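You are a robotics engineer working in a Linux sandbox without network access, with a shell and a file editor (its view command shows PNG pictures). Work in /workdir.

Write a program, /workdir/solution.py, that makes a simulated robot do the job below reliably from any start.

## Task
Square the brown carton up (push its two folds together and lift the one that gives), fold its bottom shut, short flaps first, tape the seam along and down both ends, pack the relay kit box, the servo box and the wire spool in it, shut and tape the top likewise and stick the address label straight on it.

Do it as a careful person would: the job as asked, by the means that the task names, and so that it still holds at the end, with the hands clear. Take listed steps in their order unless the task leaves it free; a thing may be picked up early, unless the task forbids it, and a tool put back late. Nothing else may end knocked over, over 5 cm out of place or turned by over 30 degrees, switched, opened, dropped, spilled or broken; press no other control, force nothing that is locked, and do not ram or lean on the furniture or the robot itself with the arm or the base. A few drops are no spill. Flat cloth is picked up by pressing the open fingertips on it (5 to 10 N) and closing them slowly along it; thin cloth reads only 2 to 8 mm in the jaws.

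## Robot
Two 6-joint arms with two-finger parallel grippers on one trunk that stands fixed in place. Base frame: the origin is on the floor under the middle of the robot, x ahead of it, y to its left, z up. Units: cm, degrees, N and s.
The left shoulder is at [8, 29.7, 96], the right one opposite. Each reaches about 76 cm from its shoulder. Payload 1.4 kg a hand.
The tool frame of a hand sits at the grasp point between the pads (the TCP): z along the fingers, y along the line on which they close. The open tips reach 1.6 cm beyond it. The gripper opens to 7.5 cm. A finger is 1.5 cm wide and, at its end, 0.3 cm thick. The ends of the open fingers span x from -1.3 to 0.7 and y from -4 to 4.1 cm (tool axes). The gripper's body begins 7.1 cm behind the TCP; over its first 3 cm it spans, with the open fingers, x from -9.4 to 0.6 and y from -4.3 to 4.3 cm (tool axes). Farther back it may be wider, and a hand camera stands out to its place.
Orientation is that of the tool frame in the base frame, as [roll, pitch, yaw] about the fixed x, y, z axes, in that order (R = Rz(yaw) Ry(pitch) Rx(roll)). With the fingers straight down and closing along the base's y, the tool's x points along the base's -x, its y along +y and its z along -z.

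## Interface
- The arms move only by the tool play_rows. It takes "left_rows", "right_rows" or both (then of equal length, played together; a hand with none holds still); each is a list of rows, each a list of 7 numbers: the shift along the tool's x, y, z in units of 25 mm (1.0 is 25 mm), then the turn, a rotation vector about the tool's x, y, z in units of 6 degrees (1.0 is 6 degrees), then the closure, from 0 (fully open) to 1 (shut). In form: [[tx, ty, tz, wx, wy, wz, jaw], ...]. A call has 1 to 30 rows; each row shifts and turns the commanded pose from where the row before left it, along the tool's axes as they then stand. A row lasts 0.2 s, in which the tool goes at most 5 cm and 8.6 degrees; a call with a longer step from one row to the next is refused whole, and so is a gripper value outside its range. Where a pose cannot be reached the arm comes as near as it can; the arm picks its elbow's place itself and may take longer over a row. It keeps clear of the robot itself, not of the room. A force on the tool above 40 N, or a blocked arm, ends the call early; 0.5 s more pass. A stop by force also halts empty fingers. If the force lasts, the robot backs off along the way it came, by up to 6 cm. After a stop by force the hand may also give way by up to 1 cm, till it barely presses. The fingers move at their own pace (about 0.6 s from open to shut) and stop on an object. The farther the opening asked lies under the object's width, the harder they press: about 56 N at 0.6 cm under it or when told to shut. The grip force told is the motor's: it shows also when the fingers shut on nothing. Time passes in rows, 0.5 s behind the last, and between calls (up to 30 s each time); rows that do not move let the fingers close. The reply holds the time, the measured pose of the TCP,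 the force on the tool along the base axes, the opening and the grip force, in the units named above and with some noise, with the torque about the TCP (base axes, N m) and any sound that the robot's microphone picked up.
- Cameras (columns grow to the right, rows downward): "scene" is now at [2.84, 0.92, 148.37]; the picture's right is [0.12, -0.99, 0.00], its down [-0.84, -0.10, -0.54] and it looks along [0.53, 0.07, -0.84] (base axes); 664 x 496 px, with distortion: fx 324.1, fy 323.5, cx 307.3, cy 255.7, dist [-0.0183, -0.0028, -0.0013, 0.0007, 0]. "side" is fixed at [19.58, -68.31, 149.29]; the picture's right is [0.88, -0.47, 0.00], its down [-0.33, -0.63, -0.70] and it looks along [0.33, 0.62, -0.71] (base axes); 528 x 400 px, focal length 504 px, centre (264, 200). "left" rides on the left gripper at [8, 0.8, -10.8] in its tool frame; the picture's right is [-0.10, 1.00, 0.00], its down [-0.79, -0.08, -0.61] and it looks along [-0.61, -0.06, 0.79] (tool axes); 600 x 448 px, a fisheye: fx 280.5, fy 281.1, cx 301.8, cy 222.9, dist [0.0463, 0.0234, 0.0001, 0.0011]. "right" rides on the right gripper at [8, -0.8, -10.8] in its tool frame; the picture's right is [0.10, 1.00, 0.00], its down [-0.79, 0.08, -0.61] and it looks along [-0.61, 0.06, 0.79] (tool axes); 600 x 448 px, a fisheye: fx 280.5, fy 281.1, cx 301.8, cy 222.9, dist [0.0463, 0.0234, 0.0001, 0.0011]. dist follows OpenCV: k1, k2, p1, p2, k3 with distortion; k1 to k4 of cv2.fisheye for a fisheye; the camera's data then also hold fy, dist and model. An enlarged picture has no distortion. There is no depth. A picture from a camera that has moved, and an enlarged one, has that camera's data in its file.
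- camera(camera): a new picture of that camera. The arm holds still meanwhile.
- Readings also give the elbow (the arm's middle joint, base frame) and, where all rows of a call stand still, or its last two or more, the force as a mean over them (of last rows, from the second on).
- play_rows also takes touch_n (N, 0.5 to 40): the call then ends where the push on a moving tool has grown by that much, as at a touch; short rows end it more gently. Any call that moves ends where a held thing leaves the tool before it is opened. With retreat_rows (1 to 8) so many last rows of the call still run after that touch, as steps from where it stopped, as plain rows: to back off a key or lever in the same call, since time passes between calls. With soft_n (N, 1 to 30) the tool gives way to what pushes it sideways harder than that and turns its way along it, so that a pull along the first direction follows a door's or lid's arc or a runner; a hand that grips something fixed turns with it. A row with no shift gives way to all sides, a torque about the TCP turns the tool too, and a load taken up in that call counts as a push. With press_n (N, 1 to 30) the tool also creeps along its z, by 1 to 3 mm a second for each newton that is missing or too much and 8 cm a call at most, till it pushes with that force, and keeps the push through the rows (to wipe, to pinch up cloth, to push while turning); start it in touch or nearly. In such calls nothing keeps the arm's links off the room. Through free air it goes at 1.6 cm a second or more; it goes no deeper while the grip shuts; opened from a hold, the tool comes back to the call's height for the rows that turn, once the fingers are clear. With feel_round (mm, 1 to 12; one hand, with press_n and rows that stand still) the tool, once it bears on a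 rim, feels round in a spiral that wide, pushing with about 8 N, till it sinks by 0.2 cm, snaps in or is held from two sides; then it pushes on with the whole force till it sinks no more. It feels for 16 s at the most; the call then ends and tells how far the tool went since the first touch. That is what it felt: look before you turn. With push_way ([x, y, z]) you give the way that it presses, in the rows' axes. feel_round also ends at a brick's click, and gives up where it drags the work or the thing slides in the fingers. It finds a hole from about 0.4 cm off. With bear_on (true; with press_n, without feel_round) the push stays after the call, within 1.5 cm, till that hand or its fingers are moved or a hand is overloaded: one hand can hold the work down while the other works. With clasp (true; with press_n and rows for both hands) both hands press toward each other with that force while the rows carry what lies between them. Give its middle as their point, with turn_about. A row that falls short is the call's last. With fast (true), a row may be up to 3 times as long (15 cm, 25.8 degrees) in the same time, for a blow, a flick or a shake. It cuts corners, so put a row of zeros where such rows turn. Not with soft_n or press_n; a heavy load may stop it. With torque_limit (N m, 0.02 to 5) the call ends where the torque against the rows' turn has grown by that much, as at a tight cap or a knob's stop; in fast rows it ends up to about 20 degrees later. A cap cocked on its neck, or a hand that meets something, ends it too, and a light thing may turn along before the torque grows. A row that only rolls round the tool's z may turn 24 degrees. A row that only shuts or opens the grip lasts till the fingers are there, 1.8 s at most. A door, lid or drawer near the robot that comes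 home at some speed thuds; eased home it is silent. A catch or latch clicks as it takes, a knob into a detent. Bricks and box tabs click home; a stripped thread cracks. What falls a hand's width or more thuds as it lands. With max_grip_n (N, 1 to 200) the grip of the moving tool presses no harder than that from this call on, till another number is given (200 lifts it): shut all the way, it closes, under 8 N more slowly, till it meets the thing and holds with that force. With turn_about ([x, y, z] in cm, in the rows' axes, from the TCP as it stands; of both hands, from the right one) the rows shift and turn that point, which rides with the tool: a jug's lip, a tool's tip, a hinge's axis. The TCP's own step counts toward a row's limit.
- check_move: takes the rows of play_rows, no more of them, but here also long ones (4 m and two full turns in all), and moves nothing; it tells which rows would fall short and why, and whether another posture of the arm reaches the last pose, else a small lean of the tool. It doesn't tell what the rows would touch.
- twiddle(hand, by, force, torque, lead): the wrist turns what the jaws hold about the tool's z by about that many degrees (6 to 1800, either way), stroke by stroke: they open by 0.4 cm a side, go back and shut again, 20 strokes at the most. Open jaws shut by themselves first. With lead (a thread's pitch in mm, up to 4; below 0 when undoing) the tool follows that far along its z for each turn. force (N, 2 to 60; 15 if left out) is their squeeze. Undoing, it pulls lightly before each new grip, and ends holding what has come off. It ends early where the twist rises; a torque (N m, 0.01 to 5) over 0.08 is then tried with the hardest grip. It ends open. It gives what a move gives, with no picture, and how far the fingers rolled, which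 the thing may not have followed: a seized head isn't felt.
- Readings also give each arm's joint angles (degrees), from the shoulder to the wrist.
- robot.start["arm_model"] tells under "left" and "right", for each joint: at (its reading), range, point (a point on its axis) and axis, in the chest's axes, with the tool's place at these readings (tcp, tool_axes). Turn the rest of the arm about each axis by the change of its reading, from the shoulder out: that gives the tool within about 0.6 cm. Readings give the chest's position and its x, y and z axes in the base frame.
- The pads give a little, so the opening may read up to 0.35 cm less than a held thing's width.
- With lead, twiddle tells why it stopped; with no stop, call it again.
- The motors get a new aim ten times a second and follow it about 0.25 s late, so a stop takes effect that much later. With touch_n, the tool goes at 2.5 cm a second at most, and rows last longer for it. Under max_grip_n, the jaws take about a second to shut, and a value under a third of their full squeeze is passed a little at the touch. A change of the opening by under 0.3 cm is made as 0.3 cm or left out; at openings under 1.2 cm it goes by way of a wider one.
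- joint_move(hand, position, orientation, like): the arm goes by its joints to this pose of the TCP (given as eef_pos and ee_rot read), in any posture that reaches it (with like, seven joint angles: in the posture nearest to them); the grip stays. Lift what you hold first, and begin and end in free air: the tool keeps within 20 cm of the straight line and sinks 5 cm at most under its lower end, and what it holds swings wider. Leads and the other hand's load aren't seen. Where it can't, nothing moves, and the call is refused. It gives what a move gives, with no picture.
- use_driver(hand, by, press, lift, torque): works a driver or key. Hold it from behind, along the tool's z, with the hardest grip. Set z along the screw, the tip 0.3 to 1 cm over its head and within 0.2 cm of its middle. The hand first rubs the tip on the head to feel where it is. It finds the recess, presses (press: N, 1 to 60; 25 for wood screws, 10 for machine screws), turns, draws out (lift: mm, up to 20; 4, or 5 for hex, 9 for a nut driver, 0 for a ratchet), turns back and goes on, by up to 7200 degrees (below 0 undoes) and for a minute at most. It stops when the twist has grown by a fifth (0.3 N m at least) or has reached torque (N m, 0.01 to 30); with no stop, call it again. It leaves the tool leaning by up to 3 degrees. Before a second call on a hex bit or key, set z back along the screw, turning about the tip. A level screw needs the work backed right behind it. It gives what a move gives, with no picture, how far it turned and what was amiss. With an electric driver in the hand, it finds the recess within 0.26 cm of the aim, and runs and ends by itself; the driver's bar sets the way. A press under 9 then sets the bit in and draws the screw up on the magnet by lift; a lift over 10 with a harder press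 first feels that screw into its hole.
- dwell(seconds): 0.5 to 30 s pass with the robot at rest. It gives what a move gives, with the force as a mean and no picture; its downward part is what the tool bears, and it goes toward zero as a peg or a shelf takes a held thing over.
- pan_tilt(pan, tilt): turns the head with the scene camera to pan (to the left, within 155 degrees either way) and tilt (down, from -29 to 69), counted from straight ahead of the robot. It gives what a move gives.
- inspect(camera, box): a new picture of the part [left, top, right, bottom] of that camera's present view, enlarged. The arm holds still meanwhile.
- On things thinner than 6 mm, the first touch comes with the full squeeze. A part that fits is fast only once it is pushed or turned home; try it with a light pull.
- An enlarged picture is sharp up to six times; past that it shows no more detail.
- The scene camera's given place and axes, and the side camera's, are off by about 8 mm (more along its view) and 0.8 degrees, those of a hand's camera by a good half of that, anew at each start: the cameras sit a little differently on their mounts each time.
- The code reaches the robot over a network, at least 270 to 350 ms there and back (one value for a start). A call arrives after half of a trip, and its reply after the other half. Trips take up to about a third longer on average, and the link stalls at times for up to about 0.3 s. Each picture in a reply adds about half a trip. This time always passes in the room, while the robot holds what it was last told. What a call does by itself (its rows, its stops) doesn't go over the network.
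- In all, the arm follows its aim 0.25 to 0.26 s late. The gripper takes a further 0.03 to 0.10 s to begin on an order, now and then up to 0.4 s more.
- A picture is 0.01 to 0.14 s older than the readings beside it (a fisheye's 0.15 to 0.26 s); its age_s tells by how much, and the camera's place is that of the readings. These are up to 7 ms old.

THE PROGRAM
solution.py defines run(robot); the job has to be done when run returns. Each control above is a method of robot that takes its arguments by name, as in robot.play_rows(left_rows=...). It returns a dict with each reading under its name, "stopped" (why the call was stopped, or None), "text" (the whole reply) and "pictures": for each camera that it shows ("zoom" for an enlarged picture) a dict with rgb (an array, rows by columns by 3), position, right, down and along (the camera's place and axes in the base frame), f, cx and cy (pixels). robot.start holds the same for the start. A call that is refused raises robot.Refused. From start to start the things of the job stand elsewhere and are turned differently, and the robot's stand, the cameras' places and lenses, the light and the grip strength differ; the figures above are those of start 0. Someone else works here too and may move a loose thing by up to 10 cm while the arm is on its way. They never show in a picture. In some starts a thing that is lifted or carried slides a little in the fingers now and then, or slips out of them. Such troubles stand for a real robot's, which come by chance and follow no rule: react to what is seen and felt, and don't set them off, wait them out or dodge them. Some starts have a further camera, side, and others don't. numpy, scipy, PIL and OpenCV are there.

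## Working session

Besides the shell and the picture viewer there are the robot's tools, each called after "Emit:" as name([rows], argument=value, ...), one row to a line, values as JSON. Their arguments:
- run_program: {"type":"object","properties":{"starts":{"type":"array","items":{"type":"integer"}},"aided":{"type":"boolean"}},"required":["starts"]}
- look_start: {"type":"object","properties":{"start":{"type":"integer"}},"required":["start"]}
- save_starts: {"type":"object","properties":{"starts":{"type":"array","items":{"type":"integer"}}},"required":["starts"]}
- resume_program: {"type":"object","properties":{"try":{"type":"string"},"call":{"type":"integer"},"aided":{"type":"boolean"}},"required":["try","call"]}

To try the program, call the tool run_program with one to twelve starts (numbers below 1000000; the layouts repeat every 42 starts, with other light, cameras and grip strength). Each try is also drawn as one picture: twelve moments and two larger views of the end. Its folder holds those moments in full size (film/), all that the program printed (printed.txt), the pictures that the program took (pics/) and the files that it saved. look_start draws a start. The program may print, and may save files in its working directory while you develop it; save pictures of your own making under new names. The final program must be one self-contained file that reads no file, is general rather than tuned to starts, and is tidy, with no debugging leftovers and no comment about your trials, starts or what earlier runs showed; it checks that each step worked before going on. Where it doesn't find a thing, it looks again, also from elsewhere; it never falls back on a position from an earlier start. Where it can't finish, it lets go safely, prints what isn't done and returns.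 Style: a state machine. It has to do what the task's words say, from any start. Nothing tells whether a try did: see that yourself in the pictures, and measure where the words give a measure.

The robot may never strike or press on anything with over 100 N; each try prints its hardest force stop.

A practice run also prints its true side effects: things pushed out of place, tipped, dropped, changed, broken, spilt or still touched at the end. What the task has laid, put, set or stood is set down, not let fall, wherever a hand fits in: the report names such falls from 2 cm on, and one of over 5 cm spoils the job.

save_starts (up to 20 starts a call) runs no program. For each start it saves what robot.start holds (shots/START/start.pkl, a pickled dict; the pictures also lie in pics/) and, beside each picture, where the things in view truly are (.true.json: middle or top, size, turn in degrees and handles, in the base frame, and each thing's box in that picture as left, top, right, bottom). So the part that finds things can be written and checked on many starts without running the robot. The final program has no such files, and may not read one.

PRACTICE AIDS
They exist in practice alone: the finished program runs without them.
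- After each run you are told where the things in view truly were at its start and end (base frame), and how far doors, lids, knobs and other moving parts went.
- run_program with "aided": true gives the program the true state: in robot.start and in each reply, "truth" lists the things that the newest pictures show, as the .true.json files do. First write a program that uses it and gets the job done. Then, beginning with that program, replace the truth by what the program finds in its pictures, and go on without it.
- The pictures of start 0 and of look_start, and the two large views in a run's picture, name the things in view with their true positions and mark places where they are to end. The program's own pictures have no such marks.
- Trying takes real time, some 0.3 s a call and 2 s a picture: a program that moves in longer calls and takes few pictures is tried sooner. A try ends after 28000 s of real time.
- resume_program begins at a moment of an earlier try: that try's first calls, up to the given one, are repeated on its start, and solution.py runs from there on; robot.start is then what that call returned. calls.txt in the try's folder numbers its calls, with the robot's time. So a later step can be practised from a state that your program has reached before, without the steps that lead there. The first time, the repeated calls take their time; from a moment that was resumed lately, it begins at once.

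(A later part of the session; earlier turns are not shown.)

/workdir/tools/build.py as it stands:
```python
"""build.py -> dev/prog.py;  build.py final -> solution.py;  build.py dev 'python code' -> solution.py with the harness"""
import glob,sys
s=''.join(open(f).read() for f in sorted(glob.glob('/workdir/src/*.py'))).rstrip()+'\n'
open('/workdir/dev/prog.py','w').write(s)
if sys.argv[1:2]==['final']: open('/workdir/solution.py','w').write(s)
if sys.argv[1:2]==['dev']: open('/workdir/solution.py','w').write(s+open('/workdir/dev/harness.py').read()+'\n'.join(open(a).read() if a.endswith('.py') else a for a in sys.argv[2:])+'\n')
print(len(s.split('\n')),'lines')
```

```bash
cd /workdir; ls; diff solution.py dev/solution_076.py && echo same; wc -l solution.py dev/prog.py
```

```text
dev
pics
runs
shots
solution.py
src
start0
tools
view
same
  2629 solution.py
  2637 dev/prog.py
  5266 total
```

```bash
cd /workdir; python3 tools/build.py; diff dev/solution_076.py dev/prog.py | head -200
```

```text
2638 lines
941c941
< def item_shape(name, floor=0.0):
---
> def item_shape(name):
943c943
<     return (cylinder(half[0], half[2]) if name == SPOOL else cuboid(half)) + (floor + half[2]) * Z
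---
>     return (cylinder(half[0], half[2]) if name == SPOOL else cuboid(half)) + half[2] * Z
946,955c946,963
< def find_item(shot, name, floor=0.0, within=0.45):
<     mask = shot.colour(ITEMS[name][0])
<     if name == SPOOL:
<         body = opened(closed(mask | shot.colour('dark') & shot.free, 1), 1)
<         parts = ndimage.label(body)[0]
<         mask = body & np.isin(parts, np.flatnonzero(np.bincount(parts[mask], minlength=1) > 10))
<         for roll in shot.blobs(opened(shot.colour('tape'), 1), 60, 240):
<             mask &= ~shot.inside(roll)
<     fits = [shot.fit(blob, item_shape(name, floor), range(0, 180, 15)) for blob in shot.blobs(closed(mask, 2), 12, 400)[:6]]
<     return best_of(fits, within)
---
> def spool_masks(shot):
>     """Dark patches with red in them, cut ever more sharply from the dark things and shadows that they touch.
> 
>     A patch with brown all round it is the hub of the tape roll."""
>     red, brown, wide = shot.colour('red'), shot.colour('tape') | shot.colour('card'), shot.focal[0] / 80
>     for darkness, neck in ((-0.7, 1), (-0.7, wide), (-1.1, wide), (-1.4, wide)):
>         body = opened(closed(red | shot.colour('dark') & (shot.light < darkness) & shot.free, 1), neck)
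>         parts, count = ndimage.label(body)
>         grown = cv2.dilate(parts.astype(np.uint16), disc(wide))
>         reds, rims, browns = (np.bincount(grown[mask], minlength=count + 1) for mask in (red, ~body, brown & ~body))
>         yield body & ((reds > 10) & (browns < 0.6 * rims))[parts]
> 
> 
> def find_item(shot, name):
>     def fitted(mask):
>         return best_of([shot.fit(blob, item_shape(name), range(0, 180, 15)) for blob in shot.blobs(closed(mask, 2), 12, 400)[:6]], 0.45)
> 
>     return first_found(map(fitted, spool_masks(shot) if name == SPOOL else [shot.colour(ITEMS[name][0])]))
```

```bash
cd /workdir; ls runs/076_start124; cat runs/076_start124/printed.txt | head -60; sed -n 535,575p runs/076_start124/calls.txt | cut -c1-260
```

```text
calls.txt
film
film.png
pics
printed.txt
solution.py
true_up: an arm is blocked
shift: the relay kit box is not where it was
shift: the relay kit box was missed
tape: the gun has slipped in the hand
tape: the gun is held up
Done: the label is 1 degrees off the seam.
535 1508.9 s play_rows
536 1511.1 s play_rows
537 1512.8 s play_rows
538 1514.3 s play_rows
539 1514.7 s inspect
540 1517.3 s play_rows
541 1519.2 s play_rows
542 1523.6 s play_rows
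543 1526.5 s play_rows
544 1529.8 s play_rows
545 1532.2 s play_rows
546 1534.7 s play_rows
547 1537.2 s play_rows
548 1539.7 s play_rows
549 1542.1 s play_rows
550 1543.5 s play_rows
551 1544.7 s play_rows
552 1545.9 s play_rows
553 1547.1 s play_rows
554 1548.1 s play_rows
555 1549.3 s play_rows
556 1550.5 s play_rows
557 1552.5 s play_rows
558 1555.0 s play_rows
559 1557.4 s play_rows
560 1560.4 s play_rows
561 1562.4 s play_rows
562 1564.4 s play_rows
563 1567.3 s play_rows
564 1569.4 s play_rows
565 1571.2 s play_rows
566 1572.6 s play_rows
567 1581.4 s play_rows
568 1592.4 s play_rows
569 1596.6 s play_rows
570 1600.8 s play_rows
571 1603.6 s play_rows
572 1605.4 s play_rows
573 1607.4 s play_rows
574 1613.9 s play_rows
575 1614.9 s joint_move
```

```bash
cd /workdir; wc -l src/*; cat src/h_tools.py | head -330
```

```text
   131 src/a_geom.py
   138 src/b_arm.py
   195 src/c_motion.py
   187 src/d_shot.py
    95 src/e_carton.py
   166 src/e_fit.py
   158 src/e_things.py
    75 src/f_calibrate.py
   113 src/g_room.py
   253 src/h_plans.py
   269 src/h_tools.py
    38 src/i_eyes.py
   331 src/j_worker.py
   446 src/k_job.py
    42 src/l_run.py
  2637 total
# ---------------------------------------------------------------- planning the work with the gun, the goods and the label

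Grip = namedtuple('Grip', 'at R')                       # the tool's pose in the axes of the thing that it holds
WORK_GRIP = Grip(vec(4.0, 0, -0.2), pointing(180, 110))
ROLLER, GUN_MIDDLE, GUN_WEIGHT = vec(23.2, -4.57, 0), vec(12.1, 0.7, 0), 4.2
GUN_BALLS = np.array([(x, 0, 0, 2) for x in (-4.5, -1.5)] + [(12.9 + 3 * cos(a), 1.45 + 3 * sin(a), 0, 2.9) for a in range(0, 360, 60)]
                     + [(19.4, -2.4, 0, 2.6), (23.2, -4.6, 1.5, 1.3), (23.2, -4.6, -1.5, 1.3)])
FAR_WALL, FIRST_STRETCH, NEAR_WALL, CUTTING = 92, 78, 27, 56        # how steeply the gun points down
TAPE_DOWN = 4.8                                         # how far the roller runs down each end
GUN_COURSE = [(15.5, 5, FAR_WALL), (15.5, -TAPE_DOWN, FAR_WALL), (12, -TAPE_DOWN, FAR_WALL), (12, 1.2, FAR_WALL),
              (3, 1.2, FIRST_STRETCH), (-2, 1.2, 52), (-7, 1.2, NEAR_WALL), (-14, 0, NEAR_WALL),
              (-12, -TAPE_DOWN - 1, NEAR_WALL), (-12, -TAPE_DOWN - 1, CUTTING), (-16, -1, CUTTING), (-16, 6, CUTTING)]
SLOTS = {'relay kit box': vec(5.5, 4.2), 'servo box': vec(1.2, -4.3), SPOOL: vec(-2.9, 4.1)}
LET_GO, GRASP_X = 0.9, 3.0
LABEL_BITE, LABEL_SIDE = 1.7, 2.6
LABEL_BALLS = np.array([(x, y, z, 2.5) for y in (-2, 2) for x, z in ((0, 4), (1, 7), (3, 10))])
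LAYING = [(-1.8, 10, 22), (-1.8, 6, 22), (-3, 4, 24), (-3.7, 2, 26), (-3.95, 0.3, 28), (-3.95, 0.9, 28), (-8, 1.5, 28), (-14, 7, 28)]
PINNING = [(4, 5)] * 4 + [(4, 4), (4, 0.3), (4, 0.3), (-4, 0.3)]


def in_tool(grip, points):
    """Points or balls of a held thing in the tool's axes."""
    return np.concatenate([(points[..., :3] - grip.at) @ grip.R, points[..., 3:]], -1)


def gun_grasp(place, grip, lift=0.0):
    return placed(grip.at + (GUN_HEIGHT + lift) * Z, place), rz(place[2]) @ grip.R


def backed(pose, distance):
    return pose[0] - distance * pose[1][..., 2], pose[1]


def laden(pose, grip, share=1.0):
    """The pose to command while the right hand bears a share of the gun's weight."""
    return pressing(RIGHT, pose, share * GUN_WEIGHT * Z, in_tool(grip, GUN_MIDDLE))


def one_course(hand, poses, cost=0.0, opening=0.0, load=()):
    return Courses(hand, np.array([[p for p, _ in poses]]), np.array([[R for _, R in poses]]), cost, opening, load)


def plan_gun_grasp(room, carton, place, grip):
    grasp = gun_grasp(place, grip)
    poses = [backed(grasp, 7), grasp, gun_grasp(place, grip, 7)]
    return one_course(RIGHT, poses, opening=6).clear(room.boxes('gun') + [carton.hull()], part=BEYOND_FINGERS).best()


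def gun_gap(place, boxes, lift=0.0):
    return gap(np.c_[placed(GUN_BALLS[:, :3] + (GUN_HEIGHT + lift) * Z, place), GUN_BALLS[:, 3]], boxes)


def plan_gun_move(room, carton, place, goal):
    """The right hand takes the lying gun, with its camera toward the tail, and lays it down elsewhere."""
    goal = vec(*goal[:2], place[2] + wrap(goal[2] - place[2]))
    boxes, plans = room.boxes('gun')[1:] + [carton.hull()], []
    way = np.linspace(place, goal, 5)
    gaps = [gun_gap(spot, boxes, 3) for spot in way]
    if min(gaps) < min(gaps[0], gaps[-1], 1) - 0.7:
        return None
    for pitch in (90, 80, 70, 60, 50):
        grip = Grip(vec(2.6, 0, -0.3), pointing(0, pitch))
        ends = gun_grasp(place, grip), gun_grasp(goal, grip)
        poses = [backed(ends[0], 7), ends[0], *[gun_grasp(spot, grip, 3) for spot in way], ends[1], backed(ends[1], 7)]
        plans.append(top([one_course(RIGHT, poses, (90 - pitch) / 80, 6).clear(boxes, part=BEYOND_FINGERS).best()], grip))
    return top(plans)


def plan_gun_parking(room, carton):
    """Where the gun is to lie: out of the carton's way, and so that the hand can take it the way it is used."""
    place = room.places['gun']
    x, y, angle = grid((5, 0, -5, -10, -15), (10, 5, 0, -5, -10, -15), range(-110, 111, 10))
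    rolls, turned = placed(ROLL, place) + np.c_[x, y, 0 * x] @ rz(room.edge[2]).T, rz(place[2] + angle)
    balls = rolls[:, None] + (GUN_BALLS[:, :3] - ROLL) @ np.swapaxes(turned, 1, 2)
    crowding = np.maximum(34 - np.linalg.norm(balls[..., :2] - TAPING_PLACE[:2], axis=-1).min(-1), 0)
    order = np.argsort(4 * np.hypot(x, y) + np.abs(angle) / 2 + 10 * crowding)
    goals = [np.r_[(rolls[k] - turned[k] @ ROLL)[:2], place[2] + angle[k]] for k in order if room.on_table(rolls[k]) > 7]

    def plan(goal):
        clear = gun_gap(goal, room.boxes('gun')[1:] + [carton.hull()]) > 1.5
        return clear and weakest(plan_gun_grasp(room, carton, goal, WORK_GRIP), lambda: plan_gun_move(room, carton, place, goal))

    return first_good(goals, plan, 1.8, 500)[0]


def gun_pose(carton, x, y, z, steepness):
    """The tool's pose with the gun's roller at a point counted from the middle of the carton's top."""
    R = carton.R @ ry(steepness) @ rx(90) @ WORK_GRIP.R
    return carton.on_top(x, y, z) - R @ in_tool(WORK_GRIP, ROLLER), R


def plan_tape(room, carton):
    """The gun's course over the seam; the left hand first straddles the seam, then holds the carton at its side."""
    shut, boxes = carton.folded(WALLS, 90), room.boxes('gun')
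    gun = one_course(RIGHT, [gun_pose(shut, x, 0, z, e) for x, z, e in GUN_COURSE], 0, 2.2, in_tool(WORK_GRIP, GUN_BALLS))
    gun = gun.clear(boxes).best()
    if not gun:
        return None
    x, yaw, pitch = grid((-6.3, -7), range(15, 46, 5), range(25, 61, 5))
    R = (shut.R @ pointing(-yaw, pitch))[:, None]
    tips = shut.on_top(0, 0) + x[:, None, None] * shut.R[:, 0] + vec(7, 3, 0.3)[:, None] * Z
    straddle = Courses(LEFT, tips - R @ TIP, R, yaw / 150 + np.abs(pitch - 35) / 100, 7.5)
    straddle.clear(carton.folded(LONG, 50).panels([4, 6]), [0], BEYOND_FINGERS, slack=0.5)
    x, yaw, pitch, roll = grid((-6, -3, 0), range(40, 91, 10), range(20, 51, 5), range(-60, 1, 20))
    R = (shut.R @ pointing(-yaw, pitch, roll))[:, None]
    tips = shut.on_top(0, 5.4) + x[:, None, None] * shut.R[:, 0] + vec(3, 0.3)[:, None] * Z
    aside = Courses(LEFT, tips - R @ TIP, R, np.abs(pitch - 35) / 100)
    holds = []
    for courses, others in ((straddle, gun.balls[:5]), (aside, gun.balls[4:])):
        plans = courses.clear(boxes + [shut.hull()], part=BEYOND_FINGERS).ranked(40)
        apart = [ball_gap(plan.balls[-1], others).min() for plan in plans]
        holds.append(top(plan._replace(score=min(plan.score, room)) for plan, room in zip(plans, apart) if room > 0))
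    if all(holds):
        return Plan(min(gun.score, *[hold.score for hold in holds]), {LEFT: holds[0].poses[LEFT] + holds[1].poses[LEFT], **gun.poses})


def item_balls(name):
    half = ITEMS[name][1]
    if name == SPOOL:
        return np.array([(1.1 * cos(a), 1.1 * sin(a), 0, 1.6) for a in range(0, 360, 60)])
    return np.c_[CUBE[::2] * (half - half[2]) * vec(1, 1, 0), [half[2]] * 4]


def packed_boxes(carton):
    return [Box(carton.at(*place, FLOOR - DEPTH / 2 + ITEMS[name][1][2]), ITEMS[name][1], carton.R)
            for name, place in carton.contents.items()]


def item_grip(name, lean, spin=0, off=0.0):
    return Grip(rz(spin) @ vec(-off, 0, ITEMS[name][1][2] - 0.3), rz(spin) @ ry(lean) @ DOWN)


def grip_width(name, grip):
    return 2 * np.abs(grip.R[:, 1]) @ ITEMS[name][1]


def plan_pick(room, carton, name, hand, grip, place=None, tilts=(0, -10, 10)):
    """From above a thing down to it and up again; a hand that is a little tilted rights the thing as it grips."""
    place = room.places[name] if place is None else place
    yaw, tilt = grid(range(0, 360, 15) if name == SPOOL else place[2] + vec(0, 180), tilts)
    R = (rz(yaw) @ grip.R @ rx(tilt))[:, None]
    p = placed((ITEMS[name][1][2] + vec(0, 0, 5, 0)[:, None]) * Z, place) + (rz(yaw) @ grip.at)[:, None]
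    p -= vec(5, 0, 0, 2.5)[:, None] * R[..., 2]
    boxes = room.boxes(name) + (carton.panels() if carton else [])
    courses = Courses(hand, p, R, np.abs(tilt) / 15, 7.5)
    return courses.clear(boxes[1:], weight=1.5).clear(boxes[:1], part=BEYOND_FINGERS).best()


def slots_for(carton, name):
    """The places on the floor that are kept for a thing; the first thing packed settles which way round they lie."""
    first = next(iter(ITEMS))
    if name == first:
        return SLOTS[name] * np.array([(1, 1), (-1, 1)])
    slot = SLOTS[name] * np.where(carton.contents[first] < 0, -1, 1)
    return slot * np.array([(1, 1), (1 if name == SPOOL else -1, 1)])


def plan_put(room, carton, name, hand, grip):
    """From above the carton down to a slot on its floor.

    The hand leans back, so that its camera passes the flaps, and tilts off the wall, which its finger may nudge."""
    half = ITEMS[name][1]
    which, tilt, nod, drop, ahead = (a[:, None] for a in grid((0, 1), (14, 21, 28), (0, 7, 14), (0, 0.5), (-0.8, 0, 0.8)))
    x, y = np.moveaxis(slots_for(carton, name)[which.astype(int)], -1, 0)
    turned = carton.R @ rx(np.sign(y) * tilt) @ rz(90 + 90 * np.sign(x)) @ ry(nod)
    low = vec(DEPTH + FLAP + 2, 15, 12, 9, 5, FLOOR) + drop * vec(0, 0, 0, 0, 0, 1) - DEPTH / 2
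    local = np.stack([x + np.sign(x) * ahead * vec(1, 1, 1, 0.6, 0, 0), y - np.sign(y) * vec(1.9, 1.9, 1.9, 1.9, 1.1, 0.6),
                      low + np.abs(turned[..., 2, :]) @ half], -1)
    cost = nod / 60 + drop / 4 + np.abs(tilt - 18) / 40 + np.abs(ahead) / 20
    courses = Courses(hand, carton.centre + local @ carton.R.T + turned @ grip.at, turned @ grip.R,
                      cost[:, 0], 2 * half[1] + LET_GO, in_tool(grip, item_balls(name)))
    sides, ends = carton.panels([0, 2, 4, 6], 6), carton.panels([1, 3, 5, 7], 6)
    courses.clear(sides + ends, slice(4)).clear(ends, slice(4, 6), slack=0.5)
    courses.clear(sides, slice(4, 6), BEYOND_FINGERS).clear(sides, slice(4, 6), slack=1.2)
    return courses.clear(packed_boxes(carton), [5], weight=2, slack=0.2).clear(room.boxes(name)[1:]).best(1.5)


def packing_picks(room, carton, name, hand):
    """The picks whose grips may do for packing; their goals are those grips."""
    grips = [item_grip(name, lean, 0, GRASP_X - abs(SLOTS[name][0])) for lean in (20, 15, 10, 5, 0)]
    picks = [top([plan_pick(room, carton, name, hand, grip)], grip) for grip in grips]
    return [pick for pick in picks if pick and pick.score > 0.6]


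def plan_item(room, carton, name, hand):
    """The pick whose grip suits the putting down best."""
    return top(weakest(pick, lambda: plan_put(room, carton, name, hand, pick.goal)) for pick in packing_picks(room, carton, name, hand))


def any_picks(room, carton, name, place=None):
    """The best picks by any hand and grip; their goals are those grips."""
    grips = [item_grip(name, lean, spin) for lean in range(-50, 31, 10) for spin in ((0, 90) if name == 'servo box' else (0,))]
    picks = [top([plan_pick(room, carton, name, hand, grip, place)], grip) for hand in HANDS for grip in grips]
    picks = [pick for pick in picks if pick and pick.score > 0.2]
    return sorted(picks, key=lambda pick: grip_width(name, pick.goal) / 2 - pick.score - pick.goal.R[2, 0])[:4]


def plan_nudge(room, carton, name):
    """A fingertip on top of a thing slides it to where a hand can take it; the first and last poses are above it."""
    place, height, balls = room.places[name], ITEMS[name][1][2], item_balls(name)
    boxes = room.boxes(name) + [carton.hull()]
    yaw, pitch = grid(range(-90, 91, 15), range(40, 91, 10))
    R = pointing(yaw, pitch)[:, None]

    def plan(spot):
        gaps = [gap(np.c_[placed(balls[:, :3] + height * Z, at), balls[:, 3]], boxes[1:] + [PLATE]) for at in np.linspace(place, spot, 5)]
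        if min(gaps) < min(gaps[0], 1) - 0.3 or room.on_table(placed(Z, spot)) < 5:
            return None
        tips = np.array([placed((2 * height + z) * Z, at) for at, z in ((place, 4), (place, 0), (spot, 0), (spot, 4))])
        slide = top(Courses(hand, tips - R @ TIP, R, (90 - pitch) / 100).clear(boxes).best() for hand in HANDS)
        return weakest(slide, lambda: top(any_picks(room, carton, name, spot)))

    ways = [heading(-place) + turn for turn in (0, 30, -30, 60, -60, 90, -90, 130, -130)]
    return first_good([place + distance * rz(way) @ X for distance in (6, 10) for way in ways], plan, 1.2)[1]


def plan_shift(room, carton, name, packer):
    """Takes a thing by any grip to a spot where it lies better for packing; the goal is that grip and that spot."""
    picks = any_picks(room, carton, name)
    radius, bearing, yaw = grid(range(26, 46, 4), range(-100, 101, 8), (90, 60, 120, 30, 150, 0))
    spots = np.c_[shoulder_base(packer)[:2] + radius[:, None] * rz(bearing)[:, :2, 0], bearing + yaw]
    balls = np.c_[spots[:, :2], TABLE + 2 + 0 * yaw, 5 + 0 * yaw]
    station = stations(room, carton, PACKING_PLACE[packer])[0]
    free = np.minimum(gap(balls[:, None], room.boxes(name)[1:] + [carton.hull(), station.hull(), PLATE]), room.on_table(balls[:, :3]) - 4)
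    cost = np.abs(radius - 35) / 4 + np.abs(yaw - 90) / 40 - np.minimum(free, 6)
    cost += np.linalg.norm(spots[:, :2] - room.places[name][:2], axis=1) / 10

    def plan(spot):
        again = plan_pick(room, station, name, packer, item_grip(name, 10), spot, [0])
        return again and top(top([weakest(pick, lambda: again, lambda: plan_pick(room, carton, name, *pick.poses, pick.goal, spot, [0]))],
                                 (pick.goal, spot)) for pick in picks)

    return picks and first_good([spots[k] for k in np.argsort(cost) if free[k] > 0.5], plan, min(1.2, picks[0].score), 150)[1]


def plan_peel(room, carton, twist):
    """The left hand takes the label by its free end and lifts it off the feeder."""
    place, pitch = room.places['label'], vec(22, 27, 32, 17)
    R = (pointing(place[2], pitch) @ twist)[:, None]
    way = np.array([(-5.5, 0, 1.5), (-2.7, 0, 0), (0, 0, 0), (-1, 0, 1), (-4, 0, 4), (-7, 0, 9)])
    tips = placed(way + vec(LABEL_BITE - LABEL[0], 0, FEED_HEIGHT - 0.2), place)
    courses = Courses(LEFT, tips - R @ TIP, R, np.abs(pitch - 22) / 30, 5)
    return courses.clear(room.boxes() + [carton.hull()], part=BEYOND_FINGERS).clear(room.solids('label')[:1], part=FINGERS).best()


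def plan_stick(room, carton, twist):
    """The left hand lays the label along the carton's top, where the right fingertip pins it."""
    boxes, plans = room.boxes() + [carton.hull()], []
    yaw, pitch = grid(range(-30, 121, 15), range(35, 81, 15))
    R = pointing(yaw, pitch)[:, None]
    for y in (LABEL_SIDE, -LABEL_SIDE):
        lay = one_course(LEFT, [tip_at(carton.on_top(x, y, z), carton.R @ pointing(0, slope) @ twist) for x, z, slope in LAYING], 0, 1.2)
        tips = np.array([carton.on_top(x, y, z) for x, z in PINNING])
        pin = Courses(RIGHT, tips - R @ TIP, R, (80 - pitch) / 200)
        plans.append(best_pair(*[courses.clear(boxes, part=BEYOND_FINGERS) for courses in (lay, pin)], 12))
    return top(plans)


def plan_label(room, carton):
    """The peeling whose grip suits the sticking best; the goal is how the hand is turned on the label."""
    plans = []
    for swing, roll in zip(*grid((0, 20, -20, 35, -35, 50, -50), (90, -90))):
        twist, cost = rz(roll) @ ry(swing), abs(swing) / 35
        if not plans or 2 - cost > top(plans).score:
            plan = weakest(plan_peel(room, carton, twist), lambda: plan_stick(room, carton, twist))
            plans += [plan._replace(score=plan.score - cost, goal=twist)] if plan else []
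    return top(plans)
```

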